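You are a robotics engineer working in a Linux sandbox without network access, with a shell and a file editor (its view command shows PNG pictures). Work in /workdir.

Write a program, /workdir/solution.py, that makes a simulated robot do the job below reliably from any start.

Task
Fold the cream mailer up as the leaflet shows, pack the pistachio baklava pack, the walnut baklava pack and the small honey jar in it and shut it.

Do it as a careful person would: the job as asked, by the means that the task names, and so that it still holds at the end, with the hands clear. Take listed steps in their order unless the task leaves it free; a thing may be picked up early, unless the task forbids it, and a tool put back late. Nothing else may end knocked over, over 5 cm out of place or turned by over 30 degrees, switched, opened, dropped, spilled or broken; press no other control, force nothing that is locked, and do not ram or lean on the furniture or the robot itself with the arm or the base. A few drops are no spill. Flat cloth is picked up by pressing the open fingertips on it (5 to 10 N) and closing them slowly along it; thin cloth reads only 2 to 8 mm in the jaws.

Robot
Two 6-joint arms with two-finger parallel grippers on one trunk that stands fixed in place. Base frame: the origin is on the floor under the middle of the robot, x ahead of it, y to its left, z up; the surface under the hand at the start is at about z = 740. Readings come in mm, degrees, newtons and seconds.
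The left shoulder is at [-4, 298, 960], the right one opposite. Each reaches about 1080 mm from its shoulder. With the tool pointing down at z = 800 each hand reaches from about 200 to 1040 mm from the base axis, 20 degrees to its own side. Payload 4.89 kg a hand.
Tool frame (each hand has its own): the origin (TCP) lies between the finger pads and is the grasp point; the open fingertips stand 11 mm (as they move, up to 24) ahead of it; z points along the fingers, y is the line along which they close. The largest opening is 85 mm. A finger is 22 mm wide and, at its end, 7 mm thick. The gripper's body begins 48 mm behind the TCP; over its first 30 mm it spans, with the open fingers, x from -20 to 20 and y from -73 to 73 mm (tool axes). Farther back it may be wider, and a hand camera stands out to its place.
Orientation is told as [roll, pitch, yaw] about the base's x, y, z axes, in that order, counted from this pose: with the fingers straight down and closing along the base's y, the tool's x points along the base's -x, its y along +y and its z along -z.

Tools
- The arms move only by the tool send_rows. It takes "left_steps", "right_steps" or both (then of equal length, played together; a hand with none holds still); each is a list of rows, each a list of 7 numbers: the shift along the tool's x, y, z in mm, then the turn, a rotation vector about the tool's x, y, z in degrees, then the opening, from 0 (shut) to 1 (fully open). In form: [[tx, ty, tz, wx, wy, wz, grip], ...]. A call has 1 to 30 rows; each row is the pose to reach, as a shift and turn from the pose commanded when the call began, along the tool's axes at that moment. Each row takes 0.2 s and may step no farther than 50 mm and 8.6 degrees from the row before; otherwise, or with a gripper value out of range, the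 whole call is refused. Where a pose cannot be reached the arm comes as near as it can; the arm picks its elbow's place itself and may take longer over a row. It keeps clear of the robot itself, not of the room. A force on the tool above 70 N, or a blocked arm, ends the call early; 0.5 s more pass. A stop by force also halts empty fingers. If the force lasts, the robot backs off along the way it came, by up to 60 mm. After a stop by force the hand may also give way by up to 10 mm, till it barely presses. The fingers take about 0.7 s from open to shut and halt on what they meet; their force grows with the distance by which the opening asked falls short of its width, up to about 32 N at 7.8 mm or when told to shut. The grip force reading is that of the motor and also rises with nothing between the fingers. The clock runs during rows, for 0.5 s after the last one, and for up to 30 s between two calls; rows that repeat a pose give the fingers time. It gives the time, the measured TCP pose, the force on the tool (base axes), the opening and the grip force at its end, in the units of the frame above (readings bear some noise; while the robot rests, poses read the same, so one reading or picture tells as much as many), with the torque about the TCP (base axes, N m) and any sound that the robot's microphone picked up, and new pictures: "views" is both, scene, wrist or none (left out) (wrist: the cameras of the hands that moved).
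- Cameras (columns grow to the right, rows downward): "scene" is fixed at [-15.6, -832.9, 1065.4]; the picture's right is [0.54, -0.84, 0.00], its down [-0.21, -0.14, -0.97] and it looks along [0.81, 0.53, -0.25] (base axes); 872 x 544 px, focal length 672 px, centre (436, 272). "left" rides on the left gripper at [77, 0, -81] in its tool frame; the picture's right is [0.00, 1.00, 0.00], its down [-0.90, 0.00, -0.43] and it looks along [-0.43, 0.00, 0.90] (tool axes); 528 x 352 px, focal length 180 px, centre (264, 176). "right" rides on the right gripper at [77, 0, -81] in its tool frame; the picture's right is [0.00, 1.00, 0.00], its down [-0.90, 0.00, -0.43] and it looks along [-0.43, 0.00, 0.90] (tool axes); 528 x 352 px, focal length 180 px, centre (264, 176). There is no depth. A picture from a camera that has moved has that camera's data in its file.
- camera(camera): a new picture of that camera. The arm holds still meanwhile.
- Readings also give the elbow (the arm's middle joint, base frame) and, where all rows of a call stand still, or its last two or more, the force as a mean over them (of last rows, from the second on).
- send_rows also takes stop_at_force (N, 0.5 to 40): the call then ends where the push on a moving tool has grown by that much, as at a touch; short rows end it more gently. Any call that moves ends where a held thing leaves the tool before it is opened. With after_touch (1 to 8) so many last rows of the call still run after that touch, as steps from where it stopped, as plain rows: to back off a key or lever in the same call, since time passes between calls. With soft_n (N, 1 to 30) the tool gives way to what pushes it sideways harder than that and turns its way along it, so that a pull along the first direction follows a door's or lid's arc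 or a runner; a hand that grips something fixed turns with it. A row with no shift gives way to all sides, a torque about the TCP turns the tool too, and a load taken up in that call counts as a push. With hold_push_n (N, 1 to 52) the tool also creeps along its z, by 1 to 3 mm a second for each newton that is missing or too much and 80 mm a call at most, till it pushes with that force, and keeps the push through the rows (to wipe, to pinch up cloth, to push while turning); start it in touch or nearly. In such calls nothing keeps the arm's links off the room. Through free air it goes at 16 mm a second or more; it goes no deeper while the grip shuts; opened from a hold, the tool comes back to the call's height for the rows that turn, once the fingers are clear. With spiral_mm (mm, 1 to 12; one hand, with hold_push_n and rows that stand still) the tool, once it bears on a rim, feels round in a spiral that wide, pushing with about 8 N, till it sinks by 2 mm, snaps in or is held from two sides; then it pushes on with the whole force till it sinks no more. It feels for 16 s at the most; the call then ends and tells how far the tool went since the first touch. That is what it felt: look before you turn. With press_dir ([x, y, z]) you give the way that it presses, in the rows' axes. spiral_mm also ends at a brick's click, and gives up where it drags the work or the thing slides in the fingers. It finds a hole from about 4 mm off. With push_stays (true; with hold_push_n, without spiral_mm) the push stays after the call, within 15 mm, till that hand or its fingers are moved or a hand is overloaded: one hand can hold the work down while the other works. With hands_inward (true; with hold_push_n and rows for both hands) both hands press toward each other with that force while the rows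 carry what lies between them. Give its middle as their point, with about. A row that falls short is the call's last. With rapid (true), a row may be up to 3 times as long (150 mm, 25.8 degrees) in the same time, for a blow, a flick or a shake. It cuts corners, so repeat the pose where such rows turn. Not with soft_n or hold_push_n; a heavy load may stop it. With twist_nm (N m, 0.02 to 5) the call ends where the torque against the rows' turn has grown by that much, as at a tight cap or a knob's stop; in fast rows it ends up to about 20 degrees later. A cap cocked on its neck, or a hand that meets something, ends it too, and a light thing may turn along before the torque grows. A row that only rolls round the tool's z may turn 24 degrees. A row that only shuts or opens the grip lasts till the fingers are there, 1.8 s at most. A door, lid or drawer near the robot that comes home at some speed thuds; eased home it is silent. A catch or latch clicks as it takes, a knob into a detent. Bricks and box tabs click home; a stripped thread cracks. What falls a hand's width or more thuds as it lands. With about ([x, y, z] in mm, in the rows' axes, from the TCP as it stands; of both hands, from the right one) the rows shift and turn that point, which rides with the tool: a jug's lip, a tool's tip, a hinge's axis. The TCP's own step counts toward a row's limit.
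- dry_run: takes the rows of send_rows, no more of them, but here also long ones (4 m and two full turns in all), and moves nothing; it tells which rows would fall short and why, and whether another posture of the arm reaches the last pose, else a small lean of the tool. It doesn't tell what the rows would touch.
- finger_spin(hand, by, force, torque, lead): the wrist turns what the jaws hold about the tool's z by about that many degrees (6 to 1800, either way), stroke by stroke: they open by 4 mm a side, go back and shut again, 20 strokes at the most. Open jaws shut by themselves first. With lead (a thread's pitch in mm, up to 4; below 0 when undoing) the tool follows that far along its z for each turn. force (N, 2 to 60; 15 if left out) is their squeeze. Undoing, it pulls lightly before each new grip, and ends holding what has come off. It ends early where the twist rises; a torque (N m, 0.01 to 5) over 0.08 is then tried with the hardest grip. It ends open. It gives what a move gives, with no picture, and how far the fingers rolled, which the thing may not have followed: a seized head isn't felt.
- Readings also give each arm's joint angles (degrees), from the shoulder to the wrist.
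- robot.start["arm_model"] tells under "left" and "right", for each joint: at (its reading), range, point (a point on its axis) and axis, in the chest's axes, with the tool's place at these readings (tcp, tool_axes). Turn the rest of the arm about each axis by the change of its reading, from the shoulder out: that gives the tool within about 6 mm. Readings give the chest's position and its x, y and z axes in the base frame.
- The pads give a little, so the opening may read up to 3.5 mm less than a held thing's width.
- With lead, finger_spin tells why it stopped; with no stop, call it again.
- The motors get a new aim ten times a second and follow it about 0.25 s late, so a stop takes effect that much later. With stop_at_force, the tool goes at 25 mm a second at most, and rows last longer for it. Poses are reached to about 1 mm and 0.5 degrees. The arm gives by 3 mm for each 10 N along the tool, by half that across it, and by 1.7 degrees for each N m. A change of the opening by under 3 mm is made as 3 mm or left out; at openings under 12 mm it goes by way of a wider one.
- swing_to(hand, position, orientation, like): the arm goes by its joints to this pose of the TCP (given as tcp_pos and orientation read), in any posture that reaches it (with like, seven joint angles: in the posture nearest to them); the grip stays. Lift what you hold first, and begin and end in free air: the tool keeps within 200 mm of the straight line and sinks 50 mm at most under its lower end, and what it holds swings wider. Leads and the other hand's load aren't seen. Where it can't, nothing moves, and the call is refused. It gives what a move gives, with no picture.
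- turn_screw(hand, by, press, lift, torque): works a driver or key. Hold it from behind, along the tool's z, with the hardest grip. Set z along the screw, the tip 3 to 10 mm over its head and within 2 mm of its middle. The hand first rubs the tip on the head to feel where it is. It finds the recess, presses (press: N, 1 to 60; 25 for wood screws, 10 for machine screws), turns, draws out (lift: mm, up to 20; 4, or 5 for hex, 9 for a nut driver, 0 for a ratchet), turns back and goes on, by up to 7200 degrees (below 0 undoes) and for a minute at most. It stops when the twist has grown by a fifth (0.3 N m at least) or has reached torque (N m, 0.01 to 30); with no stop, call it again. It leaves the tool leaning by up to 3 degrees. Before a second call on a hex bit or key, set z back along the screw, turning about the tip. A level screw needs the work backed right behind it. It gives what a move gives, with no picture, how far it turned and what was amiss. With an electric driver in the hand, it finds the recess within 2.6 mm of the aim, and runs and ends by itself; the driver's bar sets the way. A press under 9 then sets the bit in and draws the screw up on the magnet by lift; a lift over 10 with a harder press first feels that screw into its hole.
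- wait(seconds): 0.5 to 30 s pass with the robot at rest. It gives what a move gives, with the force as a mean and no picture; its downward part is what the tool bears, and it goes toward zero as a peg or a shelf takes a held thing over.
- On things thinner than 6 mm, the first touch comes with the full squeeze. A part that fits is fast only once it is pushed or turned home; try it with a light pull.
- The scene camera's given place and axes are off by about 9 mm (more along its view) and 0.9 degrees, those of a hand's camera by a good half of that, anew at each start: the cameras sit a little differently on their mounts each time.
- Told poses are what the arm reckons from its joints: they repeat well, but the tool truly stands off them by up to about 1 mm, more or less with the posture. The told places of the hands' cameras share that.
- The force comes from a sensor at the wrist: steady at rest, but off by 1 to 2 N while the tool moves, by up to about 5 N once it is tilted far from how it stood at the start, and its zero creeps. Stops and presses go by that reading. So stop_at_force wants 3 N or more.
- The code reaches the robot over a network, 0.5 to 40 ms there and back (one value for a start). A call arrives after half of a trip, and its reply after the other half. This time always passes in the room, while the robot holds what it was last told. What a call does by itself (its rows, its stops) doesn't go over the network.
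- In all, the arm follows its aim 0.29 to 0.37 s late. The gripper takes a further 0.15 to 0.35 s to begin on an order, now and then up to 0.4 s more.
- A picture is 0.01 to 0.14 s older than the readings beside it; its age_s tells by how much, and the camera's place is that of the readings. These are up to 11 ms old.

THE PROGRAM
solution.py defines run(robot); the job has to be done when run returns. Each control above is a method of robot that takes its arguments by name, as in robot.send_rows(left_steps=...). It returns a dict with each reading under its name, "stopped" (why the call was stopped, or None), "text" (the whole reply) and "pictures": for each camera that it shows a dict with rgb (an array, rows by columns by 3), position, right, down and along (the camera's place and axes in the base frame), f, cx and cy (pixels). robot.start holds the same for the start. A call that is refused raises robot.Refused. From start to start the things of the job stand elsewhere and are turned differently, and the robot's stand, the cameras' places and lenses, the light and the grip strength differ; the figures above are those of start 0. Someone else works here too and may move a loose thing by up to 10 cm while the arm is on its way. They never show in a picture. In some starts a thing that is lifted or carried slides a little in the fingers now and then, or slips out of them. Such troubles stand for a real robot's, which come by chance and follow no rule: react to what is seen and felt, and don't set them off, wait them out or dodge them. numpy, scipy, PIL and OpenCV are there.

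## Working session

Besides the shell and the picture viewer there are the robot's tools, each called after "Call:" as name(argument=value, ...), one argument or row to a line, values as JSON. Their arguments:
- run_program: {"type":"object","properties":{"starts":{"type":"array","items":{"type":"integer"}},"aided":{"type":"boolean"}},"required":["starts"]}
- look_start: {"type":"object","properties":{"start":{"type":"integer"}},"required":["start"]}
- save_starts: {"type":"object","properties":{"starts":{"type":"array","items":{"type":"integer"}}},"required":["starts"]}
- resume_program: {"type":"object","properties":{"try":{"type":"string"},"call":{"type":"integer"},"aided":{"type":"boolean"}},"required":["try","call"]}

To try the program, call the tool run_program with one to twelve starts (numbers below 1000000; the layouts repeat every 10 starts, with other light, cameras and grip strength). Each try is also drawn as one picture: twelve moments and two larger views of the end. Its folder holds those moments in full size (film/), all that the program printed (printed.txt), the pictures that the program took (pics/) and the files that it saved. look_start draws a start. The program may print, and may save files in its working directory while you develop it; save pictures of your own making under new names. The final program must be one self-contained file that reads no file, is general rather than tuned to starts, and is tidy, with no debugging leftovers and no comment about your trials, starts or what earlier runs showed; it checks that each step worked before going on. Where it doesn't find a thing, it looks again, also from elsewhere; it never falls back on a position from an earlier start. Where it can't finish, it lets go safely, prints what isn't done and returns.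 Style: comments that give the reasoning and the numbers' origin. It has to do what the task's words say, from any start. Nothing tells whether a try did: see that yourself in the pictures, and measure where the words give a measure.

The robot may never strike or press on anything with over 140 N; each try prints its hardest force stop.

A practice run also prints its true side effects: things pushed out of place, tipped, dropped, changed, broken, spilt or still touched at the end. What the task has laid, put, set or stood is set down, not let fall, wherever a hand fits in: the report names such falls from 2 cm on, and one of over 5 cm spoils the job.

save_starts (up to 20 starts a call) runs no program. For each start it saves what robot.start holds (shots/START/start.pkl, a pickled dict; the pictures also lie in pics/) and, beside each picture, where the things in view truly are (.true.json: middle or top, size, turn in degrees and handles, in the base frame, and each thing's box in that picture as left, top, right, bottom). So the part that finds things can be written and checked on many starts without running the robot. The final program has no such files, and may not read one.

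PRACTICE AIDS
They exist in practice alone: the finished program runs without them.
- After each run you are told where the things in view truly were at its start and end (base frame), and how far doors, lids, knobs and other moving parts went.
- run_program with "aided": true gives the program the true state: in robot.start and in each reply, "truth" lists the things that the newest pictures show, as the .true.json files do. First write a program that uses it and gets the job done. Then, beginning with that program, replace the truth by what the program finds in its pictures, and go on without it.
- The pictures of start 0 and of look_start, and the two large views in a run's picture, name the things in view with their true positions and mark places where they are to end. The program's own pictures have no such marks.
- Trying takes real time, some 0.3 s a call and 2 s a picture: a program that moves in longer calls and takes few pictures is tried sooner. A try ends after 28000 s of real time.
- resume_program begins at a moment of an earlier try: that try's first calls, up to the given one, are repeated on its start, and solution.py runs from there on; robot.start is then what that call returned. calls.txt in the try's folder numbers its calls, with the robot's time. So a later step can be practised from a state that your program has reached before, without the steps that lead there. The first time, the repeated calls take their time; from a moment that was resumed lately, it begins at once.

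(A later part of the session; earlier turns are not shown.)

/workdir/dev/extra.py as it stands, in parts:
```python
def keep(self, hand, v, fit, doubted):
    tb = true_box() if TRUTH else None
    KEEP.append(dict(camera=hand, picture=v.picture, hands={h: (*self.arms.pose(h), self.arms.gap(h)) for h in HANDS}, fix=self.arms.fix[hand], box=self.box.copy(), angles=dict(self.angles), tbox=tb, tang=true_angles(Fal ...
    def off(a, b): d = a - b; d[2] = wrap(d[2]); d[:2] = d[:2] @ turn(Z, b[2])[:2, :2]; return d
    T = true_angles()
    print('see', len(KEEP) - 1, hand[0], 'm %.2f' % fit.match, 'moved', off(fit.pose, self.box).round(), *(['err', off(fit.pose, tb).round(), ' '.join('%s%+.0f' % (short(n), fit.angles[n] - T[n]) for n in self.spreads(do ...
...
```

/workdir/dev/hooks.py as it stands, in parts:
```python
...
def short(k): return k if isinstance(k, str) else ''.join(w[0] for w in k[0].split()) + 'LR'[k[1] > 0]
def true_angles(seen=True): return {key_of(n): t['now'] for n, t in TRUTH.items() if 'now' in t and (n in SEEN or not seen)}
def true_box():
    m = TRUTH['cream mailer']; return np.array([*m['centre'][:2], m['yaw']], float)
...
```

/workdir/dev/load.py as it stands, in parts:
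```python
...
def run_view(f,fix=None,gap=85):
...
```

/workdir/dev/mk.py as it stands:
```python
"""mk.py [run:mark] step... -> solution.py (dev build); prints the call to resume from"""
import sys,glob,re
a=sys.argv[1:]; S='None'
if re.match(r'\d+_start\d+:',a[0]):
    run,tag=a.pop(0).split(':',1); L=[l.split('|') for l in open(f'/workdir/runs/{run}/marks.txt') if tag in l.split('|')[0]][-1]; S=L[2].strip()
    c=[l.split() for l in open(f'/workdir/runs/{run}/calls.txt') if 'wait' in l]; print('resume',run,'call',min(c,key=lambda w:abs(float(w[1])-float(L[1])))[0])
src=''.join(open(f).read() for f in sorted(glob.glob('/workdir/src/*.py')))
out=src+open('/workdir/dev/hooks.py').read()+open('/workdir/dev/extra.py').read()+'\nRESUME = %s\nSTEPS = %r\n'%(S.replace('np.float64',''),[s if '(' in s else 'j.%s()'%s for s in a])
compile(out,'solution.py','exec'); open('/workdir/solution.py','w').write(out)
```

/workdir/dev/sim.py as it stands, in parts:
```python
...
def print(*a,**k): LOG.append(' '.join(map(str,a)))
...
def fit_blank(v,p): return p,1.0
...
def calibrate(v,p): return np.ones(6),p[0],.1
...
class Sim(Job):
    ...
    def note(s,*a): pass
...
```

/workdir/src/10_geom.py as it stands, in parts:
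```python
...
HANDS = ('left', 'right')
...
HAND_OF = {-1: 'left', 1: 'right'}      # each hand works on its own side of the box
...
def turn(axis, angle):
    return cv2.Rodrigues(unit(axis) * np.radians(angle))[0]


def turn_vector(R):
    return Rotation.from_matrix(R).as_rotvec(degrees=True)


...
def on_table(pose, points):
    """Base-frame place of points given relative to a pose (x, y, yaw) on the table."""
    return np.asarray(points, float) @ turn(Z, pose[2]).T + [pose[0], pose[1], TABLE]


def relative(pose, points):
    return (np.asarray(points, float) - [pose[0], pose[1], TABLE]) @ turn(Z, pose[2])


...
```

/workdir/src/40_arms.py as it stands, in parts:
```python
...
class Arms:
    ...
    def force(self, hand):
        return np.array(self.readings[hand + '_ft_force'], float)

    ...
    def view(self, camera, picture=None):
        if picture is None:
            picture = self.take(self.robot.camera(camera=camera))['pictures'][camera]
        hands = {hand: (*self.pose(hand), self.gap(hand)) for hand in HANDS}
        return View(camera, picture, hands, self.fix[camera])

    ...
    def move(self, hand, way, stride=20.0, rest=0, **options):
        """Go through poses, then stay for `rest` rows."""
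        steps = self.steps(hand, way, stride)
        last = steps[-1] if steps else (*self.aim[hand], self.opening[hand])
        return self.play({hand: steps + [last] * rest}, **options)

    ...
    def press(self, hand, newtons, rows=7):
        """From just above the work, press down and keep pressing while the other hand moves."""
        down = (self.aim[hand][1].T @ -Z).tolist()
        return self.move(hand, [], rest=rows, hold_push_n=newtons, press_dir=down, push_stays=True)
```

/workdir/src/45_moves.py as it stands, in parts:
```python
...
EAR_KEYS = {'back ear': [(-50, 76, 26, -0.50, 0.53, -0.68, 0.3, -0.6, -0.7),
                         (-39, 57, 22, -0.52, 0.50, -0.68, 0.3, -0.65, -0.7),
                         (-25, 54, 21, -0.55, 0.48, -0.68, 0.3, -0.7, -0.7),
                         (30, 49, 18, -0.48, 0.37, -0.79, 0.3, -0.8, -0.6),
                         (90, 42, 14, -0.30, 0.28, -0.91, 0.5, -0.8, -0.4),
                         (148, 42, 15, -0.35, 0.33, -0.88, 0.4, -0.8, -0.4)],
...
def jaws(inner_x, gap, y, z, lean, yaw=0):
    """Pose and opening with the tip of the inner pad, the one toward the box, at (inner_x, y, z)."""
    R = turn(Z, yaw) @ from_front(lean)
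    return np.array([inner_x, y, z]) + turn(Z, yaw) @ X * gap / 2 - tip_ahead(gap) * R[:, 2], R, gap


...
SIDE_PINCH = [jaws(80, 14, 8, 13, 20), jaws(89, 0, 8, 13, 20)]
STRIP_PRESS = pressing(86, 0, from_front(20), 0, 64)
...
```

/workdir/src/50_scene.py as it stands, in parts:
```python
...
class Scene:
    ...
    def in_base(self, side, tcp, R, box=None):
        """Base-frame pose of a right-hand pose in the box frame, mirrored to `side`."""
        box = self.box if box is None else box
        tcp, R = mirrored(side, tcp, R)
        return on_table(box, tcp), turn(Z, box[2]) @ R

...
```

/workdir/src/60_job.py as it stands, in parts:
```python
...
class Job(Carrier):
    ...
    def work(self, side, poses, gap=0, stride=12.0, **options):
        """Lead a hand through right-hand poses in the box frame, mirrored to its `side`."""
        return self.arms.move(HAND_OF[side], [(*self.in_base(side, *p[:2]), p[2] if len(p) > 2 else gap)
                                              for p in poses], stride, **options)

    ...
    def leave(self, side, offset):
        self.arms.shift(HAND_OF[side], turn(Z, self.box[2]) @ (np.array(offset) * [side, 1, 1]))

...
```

```bash
cd /workdir && cat > dev/t29.py <<'EOF'
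exec(open('/workdir/dev/load.py').read())
import __main__
for r in sorted(glob.glob('runs/05[78]_*')+glob.glob('runs/06[1-7]_*')):
    try: K=pickle.load(open(r+'/keep.pkl','rb'))
    except Exception as e: continue
    o=[]
    for k in K:
        if 'fit' not in k: continue
        A=k['fit'][1]; T=k['tang']
        if k['doubted']==('back',): o.append('B %.1f/%.1f mv %.0f'%(A['back'],T['back'],relative(k['box'],on_table(k['fit'][0],0*Z))[1]))
        elif k['doubted']==('front',): o.append('F %.1f/%.1f b %.1f/%.1f'%(A['front'],T['front'],A['back'],T['back']))
    pre=[k for k in K if 'fit' in k and ('back ear',1) in k['angles'] and min(k['angles'].get((n,s),0) for n in EAR_KEYS for s in (1,-1))>70 and ('inner',1) not in k['angles'] and ('inner',-1) not in k['angles']]
    o+=['pre f %.0f/%.0f b %.0f/%.0f'%(k['fit'][1]['front'],k['tang']['front'],k['fit'][1]['back'],k['tang']['back']) for k in pre]
    print(r[5:],' | '.join(o))
EOF
python3 dev/t29.py; cat src/37_folded.py
```

```text
057_start21 B 86.9/85.2 mv -9 | F 88.6/89.8 b 83.9/83.3 | pre f 82/83 b 78/77 | pre f 89/90 b 86/86
057_start22 B 85.7/82.9 mv -10 | F 88.9/90.5 b 82.6/81.2 | pre f 83/84 b 76/76 | pre f 89/91 b 86/84
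057_start24 B 86.8/85.3 mv -9 | F 89.4/91.2 b 86.3/84.4 | pre f 83/85 b 79/76 | pre f 90/92 b 89/86
057_start25 B 86.7/85.3 mv -8 | F 88.9/90.7 b 84.9/83.6 | pre f 83/86 b 80/78 | pre f 90/91 b 88/86
057_start27 B 85.9/84.3 mv -9 | F 88.1/89.9 b 86.5/82.7 | pre f 82/84 b 79/76 | pre f 88/90 b 87/86
057_start29 B 86.3/84.8 mv -8 | F 86.8/88.3 b 84.5/83.2 | pre f 80/82 b 79/78 | pre f 87/89 b 87/86
058_start23 B 87.6/85.6 mv -9 | F 87.8/89.7 b 86.7/84.4 | pre f 82/84 b 80/78 | pre f 88/90 b 89/87
058_start28 B 87.7/87.9 mv -4 | F 89.2/90.9 b 88.9/87.5 | pre f 84/86 b 80/78 | pre f 84/86 b 90/90
058_start29 B 86.8/82.5 mv -13 | F 88.0/89.6 b 83.4/80.2 | pre f 82/83 b 77/75 | pre f 88/90 b 86/84
058_start30 
058_start33 B 87.4/87.0 mv -6 | F 89.0/90.9 b 87.9/86.9 | pre f 84/86 b 81/79 | pre f 83/86 b 89/89
058_start36 B 87.4/86.8 mv -7 | F 88.7/90.4 b 88.4/86.7 | pre f 83/85 b 82/80 | pre f 89/91 b 89/88
061_start29 B 86.3/84.6 mv -10 | F 86.4/88.0 b 84.8/82.7 | pre f 80/82 b 78/77 | pre f 87/88 b 86/86
061_start30 B 86.6/87.2 mv -7 | F 88.4/90.2 b 89.5/87.2 | pre f 82/84 b 81/80 | pre f 89/91 b 90/90
061_start31 B 86.7/88.2 mv -4 | F 88.5/90.3 b 89.0/88.1 | pre f 82/84 b 80/79 | pre f 89/91 b 89/89
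061_start32 
063_start32 B 87.5/84.1 mv -11 | F 87.2/88.9 b 85.8/82.6 | pre f 81/82 b 79/77 | pre f 88/89 b 88/85
063_start34 B 88.3/88.4 mv -6 | F 90.4/91.9 b 88.9/88.2 | pre f 84/85 b 83/80 | pre f 84/85 b 90/90
063_start35 B 86.5/85.3 mv -10 | F 90.2/91.5 b 84.6/84.2 | pre f 84/86 b 78/78 | pre f 84/86 b 87/86
063_start37 B 85.9/84.0 mv -10 | F 87.9/89.8 b 84.2/80.5 | pre f 81/83 b 78/77 | pre f 88/90 b 86/85
063_start38 B 87.5/87.6 mv -8 | F 87.1/89.0 b 87.9/86.9 | pre f 81/83 b 81/80 | pre f 88/90 b 90/89
063_start39 B 85.4/83.1 mv -12 | F 89.0/90.1 b 82.9/80.8 | pre f 83/84 b 78/77 | pre f 89/91 b 86/85
064_start37 B 89.3/89.9 mv -4 | F 87.2/89.3 b 90.2/89.9 | F 88.9/90.7 b 91.0/89.6
065_start37 pre f 82/84 b 83/83
067_start42 B 87.1/85.2 mv -7 | F 86.9/88.1 b 86.9/83.1 | pre f 80/81 b 80/79 | pre f 87/89 b 87/86


# ---------------------------------------------------------------- seeing the folded mailer
# Its faces are lit too differently to be told by colour, so the panels' outlines are matched
# to lines in the picture, whichever side of a line is the brighter.

NAMES = list(PANELS)
Fit = namedtuple('Fit', 'pose angles evidence match')


def card_lines(spacing=5):
    """Points along all outlines: flat place, outward normal, panel, and the panel that is
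    hinged there (-1 on a cut edge)."""
    rows = []
    for i, name in enumerate(NAMES):
        points, normals = along_outline(PANELS[name][3], spacing)
        hinged = np.full(len(points), -1)
        for j, (parent, crease, axis, corners) in enumerate(PANELS.values()):
            if parent is not None and (j == i or parent == name):
                on_line = abs((points - crease[:2]) @ np.cross(axis, Z)[:2]) < 0.1
                hinged[on_line & (depth_in(corners, points) > -0.1)] = j
        kept = np.hypot(points[:, 0], points[:, 1] + LID_Y) > 14        # not at the thumb notch
        rows.append(np.c_[points, np.full(len(points), CARD / 2), normals, np.zeros(len(points)),
                          np.full(len(points), i), hinged][kept])
    rows = np.vstack(rows)
    return rows[:, :3], rows[:, 3:6], rows[:, 6].astype(int), rows[:, 7].astype(int)


LINE_POINTS, LINE_NORMALS, LINE_PANEL, LINE_HINGE = card_lines()
BY_CHANCE = 0.22    # mean response of an outline laid on clutter; the right one has twice that


class Outline:
    """Those lines of the mailer that a view shows at a pose and fold angles, on some panels or all."""

    def __init__(self, view, pose, angles, panels=NAMES):
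        self.view = view
        self.chosen = np.isin(LINE_PANEL, [NAMES.index(name) for name in panels])
        bends = np.array([abs(angles.get(name, 0)) for name in NAMES])
        self.chosen &= (LINE_HINGE < 0) | (bends[LINE_HINGE] > 30)      # a flat crease hardly shows
        self.lift = 0
        points, tangents, faces = self.folded(angles)
        eye = relative(pose, view.eye)
        free = view.shows(view.project(on_table(pose, points)), 3)
        for name, (R, t) in list(placed(angles).items())[1:]:
            a, b = (eye - t) @ R, (points - t) @ R
            share = (a[2] - CARD / 2) / (a[2] - b[:, 2] + 1e-9)
            free &= (share < 0) | (share > 0.993) | (depth_in(PANELS[name][3], a + (b - a) * share[:, None]) < -1)
        # Of the card's two faces, a crease shows on the near one and a cut edge on the outermost.
        sight = points - eye
        near = -np.sign((sight * faces).sum(1))
        outermost = near * np.sign((sight * np.cross(tangents, faces)).sum(1))
        self.lift = (CARD / 2 * np.where(LINE_HINGE[self.chosen] < 0, outermost, near))[free, None]
        self.chosen[self.chosen] = free
        self.count = free.sum()

    def folded(self, angles):
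        """The lines' points, their directions and their panels' normals, in the box frame."""
        frames = placed(angles)
        R, t = (np.array([frames[name][k] for name in NAMES])[LINE_PANEL[self.chosen]] for k in (0, 1))
        points, tangents = (np.einsum('nij,nj->ni', R, v[self.chosen])
                            for v in (LINE_POINTS, np.cross(Z, LINE_NORMALS)))
        return points + t + self.lift * R[:, :, 2], tangents, R[:, :, 2]

    def drawn(self, pose, angles):
        """Pixels of the lines, and the unit normals to them in the picture."""
        points, tangents, _ = self.folded(angles)
        pixels = self.view.project(on_table(pose, points))
        along = self.view.project(on_table(pose, points + tangents)) - pixels
        return pixels, along[:, ::-1] * [1, -1] / (np.linalg.norm(along, axis=1, keepdims=True) + 1e-9)

    def evidence(self, pose, angles, blur=0.5):
        """Lines that show speak for a state and missing ones against it; hidden ones do neither."""
        if not self.count:
            return 0.0
        pixels, across = self.drawn(pose, angles)
        return (self.view.response(pixels[None], across, blur) - BY_CHANCE).sum()

    def best_poses(self, pose, angles, reach, turns, count):
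        """The best matching poses on a grid of shifts up to `reach` and of turns, some way apart."""
        steps = np.arange(-reach, reach + 1, 3.0)
        shifts = np.array([(x, y, 0) for x in steps for y in steps])
        found = []
        for yaw in turns:
            turned = pose + [0, 0, yaw]
            pixels = self.view.project(on_table(turned, self.folded(angles)[0][::2]) + shifts[:, None])
            match = self.view.response(pixels, self.drawn(turned, angles)[1][::2], 1.0).mean(1)
            found.append(np.c_[turned + shifts, match])
        found, poses = np.vstack(found), []
        for _ in range(count):
            poses.append(found[found[:, 3].argmax(), :3].copy())
            found[np.linalg.norm((found[:, :3] - poses[-1]) * [1, 1, 2], axis=1) < 9, 3] = -1
        return poses


def with_children(name):
    return [name] + [n for child, panel in PANELS.items() if panel[0] == name for n in with_children(child)]


def refine(view, pose, angles, spreads):
    """Pose and the angles named in `spreads`, drawn to the nearest lines."""
    names = list(spreads)
    x = start = np.r_[pose, [angles.get(name, 0.0) for name in names]]
    doubt = np.r_[20, 20, 10, [min(spreads[name], 24) / 2 for name in names]]

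    def state(v):
        return v[:3], {**angles, **dict(zip(names, v[3:]))}

    for reach in (4, 3, 2.5, 2, 1.5, 1.5):
        outline = Outline(view, *state(x))
        if outline.count < 30:
            return Fit(pose, angles, 0.0, 0.0)
        pixels, across = outline.drawn(*state(x))
        steps = np.arange(-reach, reach + 0.01, 0.125)
        response = view.response(pixels[:, None] + across[:, None] * steps[:, None], across[:, None], 0.5)
        response = cv2.GaussianBlur(response.astype(np.float32), (9, 1), 2)
        best = response.argmax(1)
        weight = response.max(1).clip(0) * (best > 0) * (best < len(steps) - 1)
        lines = pixels + across * steps[best, None]
        x = robust_step(lambda v: ((outline.drawn(*state(v))[0] - lines) * across).sum(1) * weight,
                        x, reach / 5, lambda v: (v - start) / doubt)
    evidence = outline.evidence(*state(x))
    return Fit(*state(x), evidence, evidence / outline.count + BY_CHANCE)


def fit_mailer(view, pose, expected, spreads, reach=120, turns=range(-30, 31, 3)):
    """The mailer within `reach` of a pose; `spreads` tells how far which angles may fall short."""
    outline = Outline(view, pose, expected)
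    if outline.count < 30:
        return Fit(pose, expected, 0.0, 0.0)
    starts = [pose] + outline.best_poses(pose, expected, reach, turns, 4)
    fit = max((refine(view, start, expected, spreads) for start in starts), key=lambda fit: fit.evidence)
    for name in (name for name in NAMES if spreads.get(name, 0) > 8):
        trials = [{**fit.angles, name: expected[name] + off} for off in np.arange(-spreads[name], 25, 3)]
        trial = max(trials, key=lambda a: Outline(view, fit.pose, a, with_children(name)).evidence(fit.pose, a, 1.0))
        if abs(trial[name] - fit.angles[name]) > 4:
            other = refine(view, fit.pose, trial, spreads)
            fit = other if other.evidence > fit.evidence + 3 else fit
    return fit
```

```bash
cd /workdir && cat > dev/fake_mark.py <<'EOF'
"""fake_mark.py run like_run call side holder things-dict : adds a mark to an unaided run, from its pictures"""
exec(open('/workdir/dev/load.py').read())
run,like,call,side,holder=sys.argv[1:6]
S=eval(open(f'/workdir/runs/{like}/marks.txt').readline().split('|')[2])
F=sorted(glob.glob(f'/workdir/runs/{run}/pics/*.png')); F=[f for f in F if '000_' not in f]
for hand in HANDS:
    V=[run_view(f) for f in F if hand in f][:3]
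    P=[fit_blank(v,np.array(S['box']))[0] for v in V]
    fix,pose,mis=calibrate(V,P); print(hand,fix,pose,mis); S['fix'][hand]=fix.round(2).tolist()
S['side']=int(side); S['holder']=eval(holder); S.update(eval(sys.argv[6]))
t=[l.split()[1] for l in open(f'/workdir/runs/{run}/calls.txt') if l.split()[0]==call][0]
open(f'/workdir/runs/{run}/marks.txt','a').write('c%s|%s|%r\n'%(call,t,S))
EOF
python3 dev/fake_mark.py 066_start42 067_start42 145 1 -1 "{'box':[693,133,-91],'angles':{'back':85,'front':88,'lid':-3,'tuck':0,('wing',1):8,('wing',-1):0,**{(n,s):91 for n in EAR_KEYS for s in (1,-1)}},'things':{PISTACHIO:[750,695,-158],WALNUT:[858,596,177],JAR:[838,-167,0]},'places':[[694.4,135.5,-89.5],[738.9,135.9,-89.5]],'opening':{'left':0,'right':85}}"
cat >> dev/extra.py <<'EOF'
def show(j):
    for c in ('left','right','scene'): j.arms.view(c)
    print('TRUE', true_box(), ' '.join('%s=%.1f' % (short(k), a) for k, a in true_angles(False).items()))
EOF
python3 dev/mk.py 066_start42:c145 "show(j)" "j.see_box(1)" "j.angles.update(back=85,front=88)" "print(j.roll_side(1))" "show(j)"
```

```text
left [-0.9 -3.6 -3.4 -0.5 -0.4 -0.2] [ 796.4  337.7 -106.9] 0.13931656939048792
right [ 0.7  3.1 -2.2  0.   0.4  0.1] [ 794.2  337.1 -107.2] 0.13342514435790503
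resume 066_start42 call 132
```

Call:
resume_program(
  try="066_start42",
  call=145,
  aided=true,
)

```text
start 42: the program ran to its end; ended at 417 s after 28 calls; force stops 0; side effects: gift box is still touched; picture: runs/068_start42/film.png
truly, at the start (base frame, mm): cream mailer middle [796.0, 337.0, 741.0], turned -107.0 degrees; pistachio baklava pack middle [742.0, 548.0, 754.0], turned -100.0 degrees; cream mailer inside top [799.0, 336.0, 743.0], turned -107.0 degrees; walnut baklava pack middle [858.0, 596.0, 754.0], turned 177.0 degrees; small honey jar middle [963.0, -67.0, 756.0], turned 180.0 degrees; cream mailer front wall middle [713.0, 363.0, 741.0], turned to 0.0 degrees (shut 90.0, open 0.0); cream mailer right inner wall middle [738.0, 155.0, 741.0], turned to 0.0 degrees (shut 90.0, open 0.0); cream mailer left front ear middle [748.0, 472.0, 741.0], turned to -0.0 degrees (shut 90.0, open 0.0); cream mailer right front ear middle [680.0, 253.0, 741.0], turned to -0.0 degrees (shut 90.0, open 0.0); cream mailer right wall top middle [748.0, 186.0, 741.0], turned to 0.0 degrees (shut 90.0, open 0.0); cream mailer right outer wall middle [759.0, 219.0, 741.0], turned to -0.0 degrees (shut 90.0, open 0.0)
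truly, at the end (base frame, mm): cream mailer middle [691.0, 133.0, 741.0], turned -91.0 degrees; pistachio baklava pack middle [750.0, 695.0, 754.0], turned -158.0 degrees; cream mailer inside top [695.0, 133.0, 743.0], turned -91.0 degrees; walnut baklava pack middle [858.0, 596.0, 754.0], turned 177.0 degrees; small honey jar middle [838.0, -167.0, 756.0], turned 172.0 degrees; cream mailer back wall middle [749.0, 132.0, 772.0], turned to 87.8 degrees (shut 90.0, open 0.0); cream mailer front wall middle [635.0, 133.0, 772.0], turned to 89.8 degrees (shut 90.0, open 0.0); cream mailer left back ear middle [725.0, 223.0, 772.0], turned to 87.6 degrees (shut 90.0, open 0.0); cream mailer left front ear middle [661.0, 222.0, 771.0], turned to 92.4 degrees (shut 90.0, open 0.0); cream mailer left outer wall middle [693.0, 257.0, 741.0], turned to 0.0 degrees (shut 90.0, open 0.0); cream mailer lid middle [753.0, 132.0, 857.0], turned to -0.5 degrees (shut 90.0, open 0.0); cream mailer right inner wall middle [691.0, 46.0, 772.0], turned to 86.9 degrees (shut 90.0, open 0.0); cream mailer right outer wall middle [690.0, 39.0, 772.0], turned to 89.5 degrees (shut 90.0, open 0.0); cream mailer right wall top middle [690.0, 43.0, 802.0], turned to 92.4 degrees (shut 90.0, open 0.0); cream mailer right front ear middle [659.0, 43.0, 771.0], turned to 89.5 degrees (shut 90.0, open 0.0); cream mailer left lid wing middle [754.0, 237.0, 858.0], turned to 0.0 degrees (shut 90.0, open 0.0)
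truly, parts that move: cream mailer front wall turns from 90 (shut) to 0 (open) degrees: 0 at the start, 0 to 150.1 on the way, 89.8 at the end; cream mailer right inner wall turns from 90 (shut) to 0 (open) degrees: 0 at the start, 0 to 110.3 on the way, 86.9 at the end; cream mailer left front ear turns from 90 (shut) to 0 (open) degrees: -0 at the start, -41.1 to 165.2 on the way, 92.4 at the end; cream mailer right front ear turns from 90 (shut) to 0 (open) degrees: -0 at the start, -41.1 to 163 on the way, 89.5 at the end; cream mailer right wall top turns from 90 (shut) to 0 (open) degrees: 0 at the start, 0 to 92.4 on the way, 92.4 at the end; cream mailer right outer wall turns from 90 (shut) to 0 (open) degrees: -0 at the start, -0 to 90.4 on the way, 89.5 at the end; cream mailer right back ear turns from 90 (shut) to 0 (open) degrees: 0 at the start, -13 to 158.6 on the way, 89.5 at the end; cream mailer back wall turns from 90 (shut) to 0 (open) degrees: -0 at the start, -1.3 to 141.2 on the way, 87.8 at the end
```

```bash
cd /workdir && cat runs/068_start42/log.txt | cut -c1-250; sed -n 1,3p runs/068_start42/calls.txt
```

```text
TRUE [691. 133. -91.] back=82.6 front=89.8 beL=87.7 feL=92.5 oL=0.0 lid=-0.5 beR=88.7 feR=91.2 wL=0.1 tL=0.0 oR=0.0
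== show(j) 372.1
see 0 r m 0.61 moved [ 0. -2.  1.] err [ 0. -0.  1.]  | back=83 front=90 beL=88 feL=92 beR=89 feR=91
== j.see_box(1) 374.6
== j.angles.update(back=85,front=88) 377.4
see 1 r m 0.61 moved [-0. -0.  0.] err [-0. -0.  1.] lid-5 | 
   ! stopped in row 20 (right hand): the held thing left the tool; the commanded pose is now the measured one
rolled L 0.0 -1.1 31.2 R 0.8 0.0 1.4 | [ 0.  0. -1.]  back=84 oR=90 iR=72 tR=89 wR=9
pinched 9.1 L -0.1 -0.7 30.5 R 5.9 -1.0 4.0 | [ 0.  0. -1.]  feR=90 iR=110 tR=70
   ! heard: click, click
see 2 r m 0.57 moved [1. 1. 1.] err [1. 1. 2.] lid-7 | back=88 tR=92
True
== print(j.roll_side(1)) 412.9
TRUE [691. 133. -91.] back=87.8 front=89.8 beL=87.6 feL=92.4 oL=0.0 lid=-0.5 beR=89.5 feR=89.5 wL=0.0 tL=-0.0 oR=89.5 iR=86.9 tR=92.4 wR=9.2
== show(j) 415.9
1 4.0 s send_rows
2 7.7 s send_rows
3 7.7 s camera
```

```bash
cd /workdir && python3 dev/fake_mark.py 066_start42 067_start42 149 1 -1 "{'box':[691,133,-90.5],'angles':{'back':85,'front':88,'lid':-3,'tuck':0,('wing',1):8,('wing',-1):0,**{(n,s):91 for n in EAR_KEYS for s in (1,-1)}},'things':{PISTACHIO:[750,695,-158],WALNUT:[858,596,177],JAR:[838,-167,0]},'places':[[694.4,135.5,-89.5],[738.9,135.9,-89.5]],'opening':{'left':0,'right':0}}"
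cat >> dev/extra.py <<'EOF'
def rest_of_roll(j, side=1):
    h = HAND_OF[side]; p, R = j.arms.pose(h)
    print('gap', j.arms.gap(h), 'tcp in true box', relative(true_box(), p), 'nominal', SIDE_PINCH[-1][0], 'yaw', turn_vector(R @ j.in_base(side, *SIDE_PINCH[-1][:2], true_box())[1].T))
    tcp, R, gap = jaws(75, 30, 8, 13, 20)
    j.work(side, [(tcp, R)], gap, rest=2); j.note('opened'); show(j)
    above = STRIP_PRESS[0] + 10 * Z, STRIP_PRESS[1]
    j.work(side, [(tcp - 85 * R[:, 2], R, gap)], stride=20); show(j)
    j.work(side, [above, STRIP_PRESS], stride=20); show(j)
    j.arms.press(h, 24, 11); j.note('pressed'); show(j); print('tip', relative(true_box(), j.arms.pose(h)[0]), STRIP_PRESS[0])
    j.leave(side, [0, 0, 40]); show(j)
EOF
python3 dev/mk.py 066_start42:c149 "show(j)" "rest_of_roll(j)"
```

```text
left [-0.9 -3.6 -3.4 -0.5 -0.4 -0.2] [ 796.4  337.7 -106.9] 0.13931656939048792
right [ 0.7  3.1 -2.2  0.   0.4  0.1] [ 794.2  337.1 -107.2] 0.13342514435790503
resume 066_start42 call 132
```

Call:
resume_program(
  try="066_start42",
  call=149,
  aided=true,
)

```text
start 42: the program ran to its end; ended at 407 s after 27 calls; force stops 0; side effects: gift box is still touched; picture: runs/069_start42/film.png
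truly, at the start (base frame, mm): cream mailer middle [796.0, 337.0, 741.0], turned -107.0 degrees; pistachio baklava pack middle [742.0, 548.0, 754.0], turned -100.0 degrees; cream mailer inside top [799.0, 336.0, 743.0], turned -107.0 degrees; walnut baklava pack middle [858.0, 596.0, 754.0], turned 177.0 degrees; small honey jar middle [963.0, -67.0, 756.0], turned 180.0 degrees; cream mailer front wall middle [713.0, 363.0, 741.0], turned to 0.0 degrees (shut 90.0, open 0.0); cream mailer right inner wall middle [738.0, 155.0, 741.0], turned to 0.0 degrees (shut 90.0, open 0.0); cream mailer left front ear middle [748.0, 472.0, 741.0], turned to -0.0 degrees (shut 90.0, open 0.0); cream mailer right front ear middle [680.0, 253.0, 741.0], turned to -0.0 degrees (shut 90.0, open 0.0); cream mailer right wall top middle [748.0, 186.0, 741.0], turned to 0.0 degrees (shut 90.0, open 0.0); cream mailer right outer wall middle [759.0, 219.0, 741.0], turned to -0.0 degrees (shut 90.0, open 0.0)
truly, at the end (base frame, mm): cream mailer middle [691.0, 133.0, 741.0], turned -91.0 degrees; pistachio baklava pack middle [750.0, 695.0, 754.0], turned -158.0 degrees; cream mailer inside top [695.0, 133.0, 743.0], turned -91.0 degrees; walnut baklava pack middle [858.0, 596.0, 754.0], turned 177.0 degrees; small honey jar middle [838.0, -167.0, 756.0], turned 172.0 degrees; cream mailer right wall top middle [690.0, 43.0, 802.0], turned to 93.6 degrees (shut 90.0, open 0.0); cream mailer back wall middle [749.0, 132.0, 772.0], turned to 87.8 degrees (shut 90.0, open 0.0); cream mailer right lid wing middle [748.0, 28.0, 858.0], turned to 9.2 degrees (shut 90.0, open 0.0); cream mailer front wall middle [635.0, 133.0, 772.0], turned to 89.7 degrees (shut 90.0, open 0.0);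 cream mailer left back ear middle [725.0, 223.0, 772.0], turned to 87.7 degrees (shut 90.0, open 0.0); cream mailer left front ear middle [661.0, 222.0, 771.0], turned to 92.4 degrees (shut 90.0, open 0.0); cream mailer right inner wall middle [690.0, 46.0, 772.0], turned to 85.7 degrees (shut 90.0, open 0.0); cream mailer right outer wall middle [690.0, 39.0, 772.0], turned to 89.5 degrees (shut 90.0, open 0.0); cream mailer right front ear middle [659.0, 43.0, 771.0], turned to 89.5 degrees (shut 90.0, open 0.0); cream mailer lid middle [753.0, 132.0, 857.0], turned to -0.5 degrees (shut 90.0, open 0.0); cream mailer left outer wall middle [693.0, 257.0, 741.0], turned to 0.0 degrees (shut 90.0, open 0.0)
truly, parts that move: cream mailer front wall turns from 90 (shut) to 0 (open) degrees: 0 at the start, 0 to 89.8 on the way, 89.7 at the end; cream mailer right inner wall turns from 90 (shut) to 0 (open) degrees: 0 at the start, 0 to 109.5 on the way, 85.7 at the end; cream mailer left front ear turns from 90 (shut) to 0 (open) degrees: -0 at the start, -0 to 92.5 on the way, 92.4 at the end; cream mailer right front ear turns from 90 (shut) to 0 (open) degrees: -0 at the start, -0 to 91.2 on the way, 89.5 at the end; cream mailer right wall top turns from 90 (shut) to 0 (open) degrees: 0 at the start, 0 to 94.4 on the way, 93.6 at the end; cream mailer right outer wall turns from 90 (shut) to 0 (open) degrees: -0 at the start, -0 to 90.4 on the way, 89.5 at the end; cream mailer back wall turns from 90 (shut) to 0 (open) degrees: 82.6 at the start, 82.5 to 87.8 on the way, 87.8 at the end; cream mailer left back ear turns from 90 (shut) to 0 (open) degrees: 87.7 at the start, 87.7 to 87.7 on the way, 87.7 at the end
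```

```bash
cd /workdir && cat runs/069_start42/log.txt | cut -c1-250
```

```text
TRUE [691. 133. -91.] iR=109.5 oR=90.1 tR=70.6 feR=89.6 beR=89.7 back=83.4 front=89.7 beL=87.7 feL=92.4 oL=0.0 wR=9.3 lid=-0.5 wL=0.1 tL=0.0
== show(j) 395.4
gap 9.5 tcp in true box [90.2  0.7 36.5] nominal [89.  -0.3 35.7] yaw [-0.3  0.1  0.7]
opened L -0.1 -1.3 31.3 R 2.1 0.4 0.6 | [0. 0. 0.]  iR=108 oR=90 tR=71 feR=90 back=83 front=90 beL=88 feL=92 wR=9
TRUE [691. 133. -91.] iR=108.0 oR=89.8 tR=71.0 feR=89.5 beR=89.7 back=83.3 front=89.7 beL=87.7 feL=92.4 oL=0.0 wR=9.3 lid=-0.5 wL=0.1 tL=0.0
TRUE [691. 133. -91.] iR=107.9 oR=89.8 tR=71.0 feR=89.5 beR=89.7 back=83.3 front=89.7 beL=87.7 feL=92.4 oL=0.0 wR=9.3 lid=-0.5 wL=0.1 tL=0.0
TRUE [691. 133. -91.] iR=107.9 oR=89.8 tR=71.0 feR=89.5 beR=89.7 back=83.3 front=89.7 beL=87.7 feL=92.4 oL=0.0 wR=9.3 lid=-0.5 wL=0.1 tL=0.0
   ! heard: click, click
pressed L -0.2 -0.0 30.6 R 1.4 -1.0 23.4 | [0. 0. 0.]  iR=88 tR=92 back=86
TRUE [691. 133. -91.] iR=86.1 oR=90.0 tR=94.4 feR=89.6 beR=89.7 back=87.5 front=89.7 beL=87.7 feL=92.4 oL=0.0 wR=9.2 lid=-0.5 wL=0.1 tL=0.0
tip [83.9  3.7 87.4] [86.   2.1 93.4]
TRUE [691. 133. -91.] iR=85.7 oR=89.5 tR=93.6 feR=89.5 beR=89.7 back=87.8 front=89.7 beL=87.7 feL=92.4 oL=0.0 wR=9.2 lid=-0.5 wL=0.1 tL=0.0
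== rest_of_roll(j) 405.7
```

```bash
cd /workdir && python3 dev/fake_mark.py 066_start42 067_start42 152 1 -1 "{'box':[691,133,-90.5],'angles':{'back':85,'front':88,'lid':-3,'tuck':0,('wing',1):8,('wing',-1):0,**{(n,s):91 for n in EAR_KEYS for s in (1,-1)}},'things':{PISTACHIO:[750,695,-158],WALNUT:[858,596,177],JAR:[838,-167,0]},'places':[[694.4,135.5,-89.5],[738.9,135.9,-89.5]],'opening':{'left':0,'right':0}}"
python3 dev/mk.py 066_start42:c152 "print(j.arms.robot.start['text'])" "show(j)" "print(relative(true_box(), j.arms.pose('right')[0]), STRIP_PRESS[0])"
```

```text
left [-0.9 -3.6 -3.4 -0.5 -0.4 -0.2] [ 796.4  337.7 -106.9] 0.13931656939048792
right [ 0.7  3.1 -2.2  0.   0.4  0.1] [ 794.2  337.1 -107.2] 0.13342514435790503
resume 066_start42 call 132
```

Call:
resume_program(
  try="066_start42",
  call=152,
  aided=true,
)

```text
start 42: the program ran to its end; ended at 405 s after 6 calls; force stops 0; side effects: gift box is still touched; gift box right roll is still touched; picture: runs/070_start42/film.png
truly, at the start (base frame, mm): cream mailer middle [796.0, 337.0, 741.0], turned -107.0 degrees; pistachio baklava pack middle [742.0, 548.0, 754.0], turned -100.0 degrees; cream mailer inside top [799.0, 336.0, 743.0], turned -107.0 degrees; walnut baklava pack middle [858.0, 596.0, 754.0], turned 177.0 degrees; small honey jar middle [963.0, -67.0, 756.0], turned 180.0 degrees; cream mailer front wall middle [713.0, 363.0, 741.0], turned to 0.0 degrees (shut 90.0, open 0.0); cream mailer right inner wall middle [738.0, 155.0, 741.0], turned to 0.0 degrees (shut 90.0, open 0.0); cream mailer left front ear middle [748.0, 472.0, 741.0], turned to -0.0 degrees (shut 90.0, open 0.0); cream mailer right front ear middle [680.0, 253.0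, 741.0], turned to -0.0 degrees (shut 90.0, open 0.0); cream mailer right wall top middle [748.0, 186.0, 741.0], turned to 0.0 degrees (shut 90.0, open 0.0); cream mailer right outer wall middle [759.0, 219.0, 741.0], turned to -0.0 degrees (shut 90.0, open 0.0)
truly, at the end (base frame, mm): cream mailer middle [691.0, 133.0, 741.0], turned -91.0 degrees; pistachio baklava pack middle [750.0, 695.0, 754.0], turned -158.0 degrees; cream mailer inside top [695.0, 133.0, 743.0], turned -91.0 degrees; walnut baklava pack middle [858.0, 596.0, 754.0], turned 177.0 degrees; small honey jar middle [838.0, -167.0, 756.0], turned 172.0 degrees; cream mailer right wall top middle [690.0, 43.0, 804.0], turned to 68.9 degrees (shut 90.0, open 0.0); cream mailer right inner wall middle [690.0, 47.0, 775.0], turned to 109.6 degrees (shut 90.0, open 0.0); cream mailer back wall middle [751.0, 132.0, 772.0], turned to 83.3 degrees (shut 90.0, open 0.0); cream mailer right outer wall middle [690.0, 40.0, 772.0], turned to 90.3 degrees (shut 90.0, open 0.0); cream mailer front wall middle [635.0, 133.0, 772.0], turned to 89.7 degrees (shut 90.0, open 0.0); cream mailer right front ear middle [659.0, 43.0, 771.0], turned to 89.8 degrees (shut 90.0, open 0.0); cream mailer right lid wing middle [757.0, 28.0, 858.0], turned to 9.2 degrees (shut 90.0, open 0.0); cream mailer left back ear middle [727.0, 223.0, 773.0], turned to 87.7 degrees (shut 90.0, open 0.0); cream mailer left front ear middle [660.0, 222.0, 771.0], turned to 92.4 degrees (shut 90.0, open 0.0); cream mailer left outer wall middle [693.0, 257.0, 741.0], turned to 0.0 degrees (shut 90.0, open 0.0); cream mailer lid middle [762.0, 132.0, 857.0], turned to -0.5 degrees (shut 90.0, open 0.0)
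truly, parts that move: cream mailer front wall turns from 90 (shut) to 0 (open) degrees: 0 at the start, 0 to 89.8 on the way, 89.7 at the end; cream mailer right inner wall turns from 90 (shut) to 0 (open) degrees: 0 at the start, 0 to 109.6 on the way, 109.6 at the end; cream mailer left front ear turns from 90 (shut) to 0 (open) degrees: -0 at the start, -0 to 92.5 on the way, 92.4 at the end; cream mailer right front ear turns from 90 (shut) to 0 (open) degrees: -0 at the start, -0 to 91.2 on the way, 89.8 at the end; cream mailer right wall top turns from 90 (shut) to 0 (open) degrees: 0 at the start, 0 to 88.9 on the way, 68.9 at the end; cream mailer right outer wall turns from 90 (shut) to 0 (open) degrees: -0 at the start, -0 to 90.4 on the way, 90.3 at the end; cream mailer back wall turns from 90 (shut) to 0 (open) degrees: 82.6 at the start, 82.5 to 84 on the way, 83.3 at the end; cream mailer left back ear turns from 90 (shut) to 0 (open) degrees: 87.7 at the start, 87.7 to 87.7 on the way, 87.7 at the end
```

```bash
cd /workdir && cat runs/070_start42/log.txt | cut -c1-400
```

```text
t: 401.9
left_tcp_pos: [698.3, 156.1, 767.1]
left_orientation: [-3.5, -25.0, -56.5]
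left_ft_force: [0.1, -0.1, 30.0]
left_mean force: [-0.13, 0.09, 30.17]
left_still pressing with: 31
left_moment: [0.0, 0.14, -0.04]
left_finger_gap: 0.0
left_finger_force: 10.2
left_joint angles: [3.5, 40.8, 0.0, 103.4, 156.9, 68.1, -51.3]
left_elbow: [337.0, 395.8, 1281.9]
right_tcp_pos: [693.0, 47.0, 831.2]
right_orientation: [0.0, -20.3, -0.3]
right_ft_force: [-2.4, -4.4, 23.6]
right_mean force: [-1.97, -4.23, 20.48]
right_still pressing with: 24
right_moment: [0.16, 0.2, 0.12]
right_finger_gap: 0.0
right_finger_force: 14.2
right_joint angles: [29.6, 44.9, 0.0, 81.8, 144.4, 99.9, 28.3]
right_elbow: [317.1, -265.9, 1261.1]
right joints allow a turn about the tool's z of: [140.0, -200.0]
chest position: [-1.3, -0.4, 960.1]
chest axes: [[1.0, 0.0, 0.0013], [0.0, 1.0, 0.0003], [-0.0013, -0.0003, 1.0]]
== print(j.arms.robot.start['text']) 401.9
TRUE [691. 133. -91.] tR=68.9 iR=109.6 back=83.3 oR=90.3 beR=89.8 front=89.7 feR=89.8 wR=9.2 beL=87.7 feL=92.4 oL=0.0 lid=-0.5
== show(j) 402.9
[86.   3.6 91.2] [86.   2.1 93.4]
== print(relative(true_box(), j.arms.pose('right')[0]), STRIP_PRESS[0]) 404.1
```

```bash
cd /workdir && cat >> dev/extra.py <<'EOF'
def rock(j, side, dx, dy, n, N=24):
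    h = HAND_OF[side]; tcp, R = j.arms.aim[h]; B = turn(Z, j.box[2])
    way = [(tcp + B @ [dx * s, dy * s, 0], R) for s in (1, 1, -1, -1) * n + (0,)]
    j.arms.move(h, way, rest=3, hold_push_n=N, press_dir=(R.T @ -Z).tolist(), push_stays=True)
    j.note('rocked %s %s' % (dx, dy)); show(j); print(relative(true_box(), j.arms.pose(h)[0]))
EOF
python3 dev/mk.py 066_start42:c152 "show(j)" "rock(j,1,3,0,1)" "rock(j,1,3,0,2)" "rock(j,1,0,4,2)" "rock(j,1,3,0,2,35)"
```

```text
resume 066_start42 call 132
```

Call:
resume_program(
  try="066_start42",
  call=152,
  aided=true,
)

```text
start 42: the program ran to its end; ended at 420 s after 28 calls; force stops 0; side effects: gift box is still touched; gift box right roll is still touched; gift box right inner is still touched; picture: runs/071_start42/film.png
truly, at the start (base frame, mm): cream mailer middle [796.0, 337.0, 741.0], turned -107.0 degrees; pistachio baklava pack middle [742.0, 548.0, 754.0], turned -100.0 degrees; cream mailer inside top [799.0, 336.0, 743.0], turned -107.0 degrees; walnut baklava pack middle [858.0, 596.0, 754.0], turned 177.0 degrees; small honey jar middle [963.0, -67.0, 756.0], turned 180.0 degrees; cream mailer front wall middle [713.0, 363.0, 741.0], turned to 0.0 degrees (shut 90.0, open 0.0); cream mailer right inner wall middle [738.0, 155.0, 741.0], turned to 0.0 degrees (shut 90.0, open 0.0); cream mailer left front ear middle [748.0, 472.0, 741.0], turned to -0.0 degrees (shut 90.0, open 0.0); cream mailer right front ear middle [680.0, 253.0, 741.0], turned to -0.0 degrees (shut 90.0, open 0.0); cream mailer right wall top middle [748.0, 186.0, 741.0], turned to 0.0 degrees (shut 90.0, open 0.0); cream mailer right outer wall middle [759.0, 219.0, 741.0], turned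 to -0.0 degrees (shut 90.0, open 0.0)
truly, at the end (base frame, mm): cream mailer middle [691.0, 133.0, 741.0], turned -90.0 degrees; pistachio baklava pack middle [750.0, 695.0, 754.0], turned -158.0 degrees; cream mailer inside top [695.0, 133.0, 743.0], turned -90.0 degrees; walnut baklava pack middle [858.0, 596.0, 754.0], turned 177.0 degrees; small honey jar middle [838.0, -167.0, 756.0], turned 172.0 degrees; cream mailer right wall top middle [691.0, 43.0, 804.0], turned to 69.7 degrees (shut 90.0, open 0.0); cream mailer right inner wall middle [691.0, 47.0, 775.0], turned to 108.8 degrees (shut 90.0, open 0.0); cream mailer right outer wall middle [691.0, 39.0, 772.0], turned to 89.9 degrees (shut 90.0, open 0.0); cream mailer back wall middle [752.0, 132.0, 772.0], turned to 82.7 degrees (shut 90.0, open 0.0); cream mailer front wall middle [635.0, 133.0, 772.0], turned to 89.6 degrees (shut 90.0, open 0.0); cream mailer right front ear middle [659.0, 43.0, 771.0], turned to 89.5 degrees (shut 90.0, open 0.0); cream mailer right lid wing middle [759.0, 28.0, 858.0], turned to 9.2 degrees (shut 90.0, open 0.0); cream mailer left back ear middle [728.0, 223.0, 774.0], turned to 87.6 degrees (shut 90.0, open 0.0); cream mailer left front ear middle [660.0, 222.0, 771.0], turned to 92.4 degrees (shut 90.0, open 0.0); cream mailer left outer wall middle [692.0, 257.0, 741.0], turned to 0.0 degrees (shut 90.0, open 0.0); cream mailer lid middle [763.0, 132.0, 856.0], turned to -0.5 degrees (shut 90.0, open 0.0)
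truly, parts that move: cream mailer front wall turns from 90 (shut) to 0 (open) degrees: 0 at the start, 0 to 89.7 on the way, 89.6 at the end; cream mailer right inner wall turns from 90 (shut) to 0 (open) degrees: 0 at the start, 0 to 109.6 on the way, 108.8 at the end; cream mailer left front ear turns from 90 (shut) to 0 (open) degrees: -0 at the start, -0 to 92.4 on the way, 92.4 at the end; cream mailer right front ear turns from 90 (shut) to 0 (open) degrees: -0 at the start, -0 to 89.8 on the way, 89.5 at the end; cream mailer right wall top turns from 90 (shut) to 0 (open) degrees: 0 at the start, 0 to 69.7 on the way, 69.7 at the end; cream mailer right outer wall turns from 90 (shut) to 0 (open) degrees: -0 at the start, -0 to 90.3 on the way, 89.9 at the end; cream mailer back wall turns from 90 (shut) to 0 (open) degrees: 83.3 at the start, 82.7 to 83.3 on the way, 82.7 at the end; cream mailer right lid wing turns from 90 (shut) to 0 (open) degrees: 9.3 at the start, 9.2 to 9.3 on the way, 9.2 at the end
```

```bash
cd /workdir && cat runs/071_start42/log.txt | cut -c1-130
```

```text
TRUE [691. 133. -91.] tR=68.9 iR=109.6 back=83.3 oR=90.3 front=89.7 feR=89.8 wR=9.3 beL=87.7 feL=92.4 oL=0.0 lid=-0.5
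== show(j) 401.9
rocked 3 0 L -0.2 0.2 29.9 R 1.2 -2.5 24.1 | [0. 0. 0.]  tR=70 iR=109 back=83 oR=90 front=90 feR=90 wR=9 beL=88 feL=92
TRUE [691. 133. -91.] tR=69.5 iR=109.0 back=82.9 oR=89.9 front=89.7 feR=89.5 wR=9.2 beL=87.7 feL=92.4 oL=0.0 lid=-0.5
[84.5  4.  89.8]
== rock(j,1,3,0,1) 405.4
rocked 3 0 L 0.3 0.2 30.0 R 1.8 -1.0 24.2 | [0. 0. 0.]  
TRUE [691. 133. -91.] tR=69.5 iR=109.0 back=82.8 oR=89.9 front=89.6 feR=89.5 wR=9.2 beL=87.7 feL=92.4 oL=0.0 lid=-0.5
[84.5  4.  89.8]
== rock(j,1,3,0,2) 409.7
rocked 0 4 L -0.0 0.5 29.8 R 1.7 -2.0 24.2 | [0. 0. 0.]  
TRUE [691. 133. -91.] tR=69.6 iR=108.9 back=82.8 oR=89.9 front=89.6 feR=89.5 wR=9.2 beL=87.6 feL=92.4 oL=0.0 lid=-0.5
[84.6  4.2 89.8]
== rock(j,1,0,4,2) 414.0
rocked 3 0 L -0.0 0.9 29.5 R 1.4 -2.0 35.4 | [0. 0. 0.]  
TRUE [691. 133. -90.] tR=69.7 iR=108.8 back=82.7 oR=89.9 front=89.6 feR=89.5 wR=9.2 beL=87.6 feL=92.4 oL=0.0 lid=-0.5
[84.8  2.7 89.6]
== rock(j,1,3,0,2,35) 418.4
```

```bash
cd /workdir && cat >> dev/extra.py <<'EOF'
def chain(j, tag, side=1):
    j.arms.view('scene'); j.arms.view(HAND_OF[-side]); j.arms.view(HAND_OF[side]); T = true_angles(False); o, t, i = (T[n, side] for n in ('outer', 'top', 'inner')); r = np.radians(np.cumsum([o, t, i])); L = np.array([60.9, 6.9, 59])
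    print(tag, 'o %.1f t %.1f i %.1f back %.1f foot x %.2f z %.2f' % (o, t, i, T['back'], 93.3 + L @ np.cos(r), 1.5 + L @ np.sin(r)), 'F', j.arms.force(HAND_OF[side]) @ turn(Z, j.box[2]), 'gap %.1f' % j.arms.gap(HAND_OF[side]), relative(j.box, j.arms.pose(HAND_OF[side])[0]))
def repinch(j, side=1, drags=(2, 4, 6)):
    h = HAND_OF[side]; j.leave(side, [0, 0, 20]); chain(j, 'left')
    tcp, R, gap = jaws(75, 30, 8, 13, 20)
    j.work(side, [(tcp - 85 * R[:, 2], R, gap)], stride=20, rest=2); j.work(side, [(tcp, R, gap)], stride=10); chain(j, 'astride')
    j.work(side, SIDE_PINCH, stride=3, rest=4); chain(j, 'pinched')
    for d in drags:
        j.work(side, [jaws(89, 0, 8, 13 - d, 20)], rest=2); chain(j, 'drag %d' % d)
    j.work(side, [jaws(75, 30, 8, 13 - d, 20)], rest=2); chain(j, 'opened')
    above = STRIP_PRESS[0] + 10 * Z, STRIP_PRESS[1]
    j.work(side, [(tcp - 85 * R[:, 2], R, gap), above, STRIP_PRESS], stride=20); chain(j, 'over')
    j.arms.press(h, 24, 11); chain(j, 'pressed'); j.leave(side, [0, 0, 40]); chain(j, 'end')
EOF
python3 dev/mk.py 066_start42:c152 "repinch(j)"
```

```text
resume 066_start42 call 132
```

Call:
resume_program(
  try="066_start42",
  call=152,
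  aided=true,
)

```text
start 42: the program ran to its end; ended at 423 s after 42 calls; force stops 0; side effects: gift box is still touched; picture: runs/072_start42/film.png
truly, at the start (base frame, mm): cream mailer middle [796.0, 337.0, 741.0], turned -107.0 degrees; pistachio baklava pack middle [742.0, 548.0, 754.0], turned -100.0 degrees; cream mailer inside top [799.0, 336.0, 743.0], turned -107.0 degrees; walnut baklava pack middle [858.0, 596.0, 754.0], turned 177.0 degrees; small honey jar middle [963.0, -67.0, 756.0], turned 180.0 degrees; cream mailer front wall middle [713.0, 363.0, 741.0], turned to 0.0 degrees (shut 90.0, open 0.0); cream mailer right inner wall middle [738.0, 155.0, 741.0], turned to 0.0 degrees (shut 90.0, open 0.0); cream mailer left front ear middle [748.0, 472.0, 741.0], turned to -0.0 degrees (shut 90.0, open 0.0); cream mailer right front ear middle [680.0, 253.0, 741.0], turned to -0.0 degrees (shut 90.0, open 0.0); cream mailer right wall top middle [748.0, 186.0, 741.0], turned to 0.0 degrees (shut 90.0, open 0.0); cream mailer right outer wall middle [759.0, 219.0, 741.0], turned to -0.0 degrees (shut 90.0, open 0.0)
truly, at the end (base frame, mm): cream mailer middle [691.0, 133.0, 741.0], turned -91.0 degrees; pistachio baklava pack middle [750.0, 695.0, 754.0], turned -158.0 degrees; cream mailer inside top [695.0, 133.0, 743.0], turned -91.0 degrees; walnut baklava pack middle [858.0, 596.0, 754.0], turned 177.0 degrees; small honey jar middle [838.0, -167.0, 756.0], turned 172.0 degrees; cream mailer right wall top middle [691.0, 43.0, 804.0], turned to 69.3 degrees (shut 90.0, open 0.0); cream mailer back wall middle [752.0, 132.0, 772.0], turned to 82.9 degrees (shut 90.0, open 0.0); cream mailer front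 wall middle [635.0, 133.0, 772.0], turned to 89.7 degrees (shut 90.0, open 0.0); cream mailer right lid wing middle [758.0, 28.0, 858.0], turned to 9.2 degrees (shut 90.0, open 0.0); cream mailer left back ear middle [728.0, 224.0, 774.0], turned to 87.6 degrees (shut 90.0, open 0.0); cream mailer left front ear middle [661.0, 222.0, 771.0], turned to 92.4 degrees (shut 90.0, open 0.0); cream mailer right inner wall middle [691.0, 47.0, 775.0], turned to 109.5 degrees (shut 90.0, open 0.0); cream mailer right outer wall middle [691.0, 40.0, 772.0], turned to 89.9 degrees (shut 90.0, open 0.0); cream mailer right front ear middle [659.0, 43.0, 771.0], turned to 89.5 degrees (shut 90.0, open 0.0); cream mailer left outer wall middle [693.0, 257.0, 741.0], turned to 0.0 degrees (shut 90.0, open 0.0); cream mailer lid middle [763.0, 132.0, 857.0], turned to -0.5 degrees (shut 90.0, open 0.0)
truly, parts that move: cream mailer front wall turns from 90 (shut) to 0 (open) degrees: 0 at the start, 0 to 89.7 on the way, 89.7 at the end; cream mailer right inner wall turns from 90 (shut) to 0 (open) degrees: 0 at the start, 0 to 110.8 on the way, 109.5 at the end; cream mailer left front ear turns from 90 (shut) to 0 (open) degrees: -0 at the start, -0 to 92.4 on the way, 92.4 at the end; cream mailer right front ear turns from 90 (shut) to 0 (open) degrees: -0 at the start, -0 to 89.9 on the way, 89.5 at the end; cream mailer right wall top turns from 90 (shut) to 0 (open) degrees: 0 at the start, 0 to 69.4 on the way, 69.3 at the end; cream mailer right outer wall turns from 90 (shut) to 0 (open) degrees: -0 at the start, -0 to 90.3 on the way, 89.9 at the end; cream mailer back wall turns from 90 (shut) to 0 (open) degrees: 83.3 at the start, 82.9 to 83.3 on the way, 82.9 at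 the end; cream mailer right lid wing turns from 90 (shut) to 0 (open) degrees: 9.3 at the start, 9.2 to 9.3 on the way, 9.2 at the end
```

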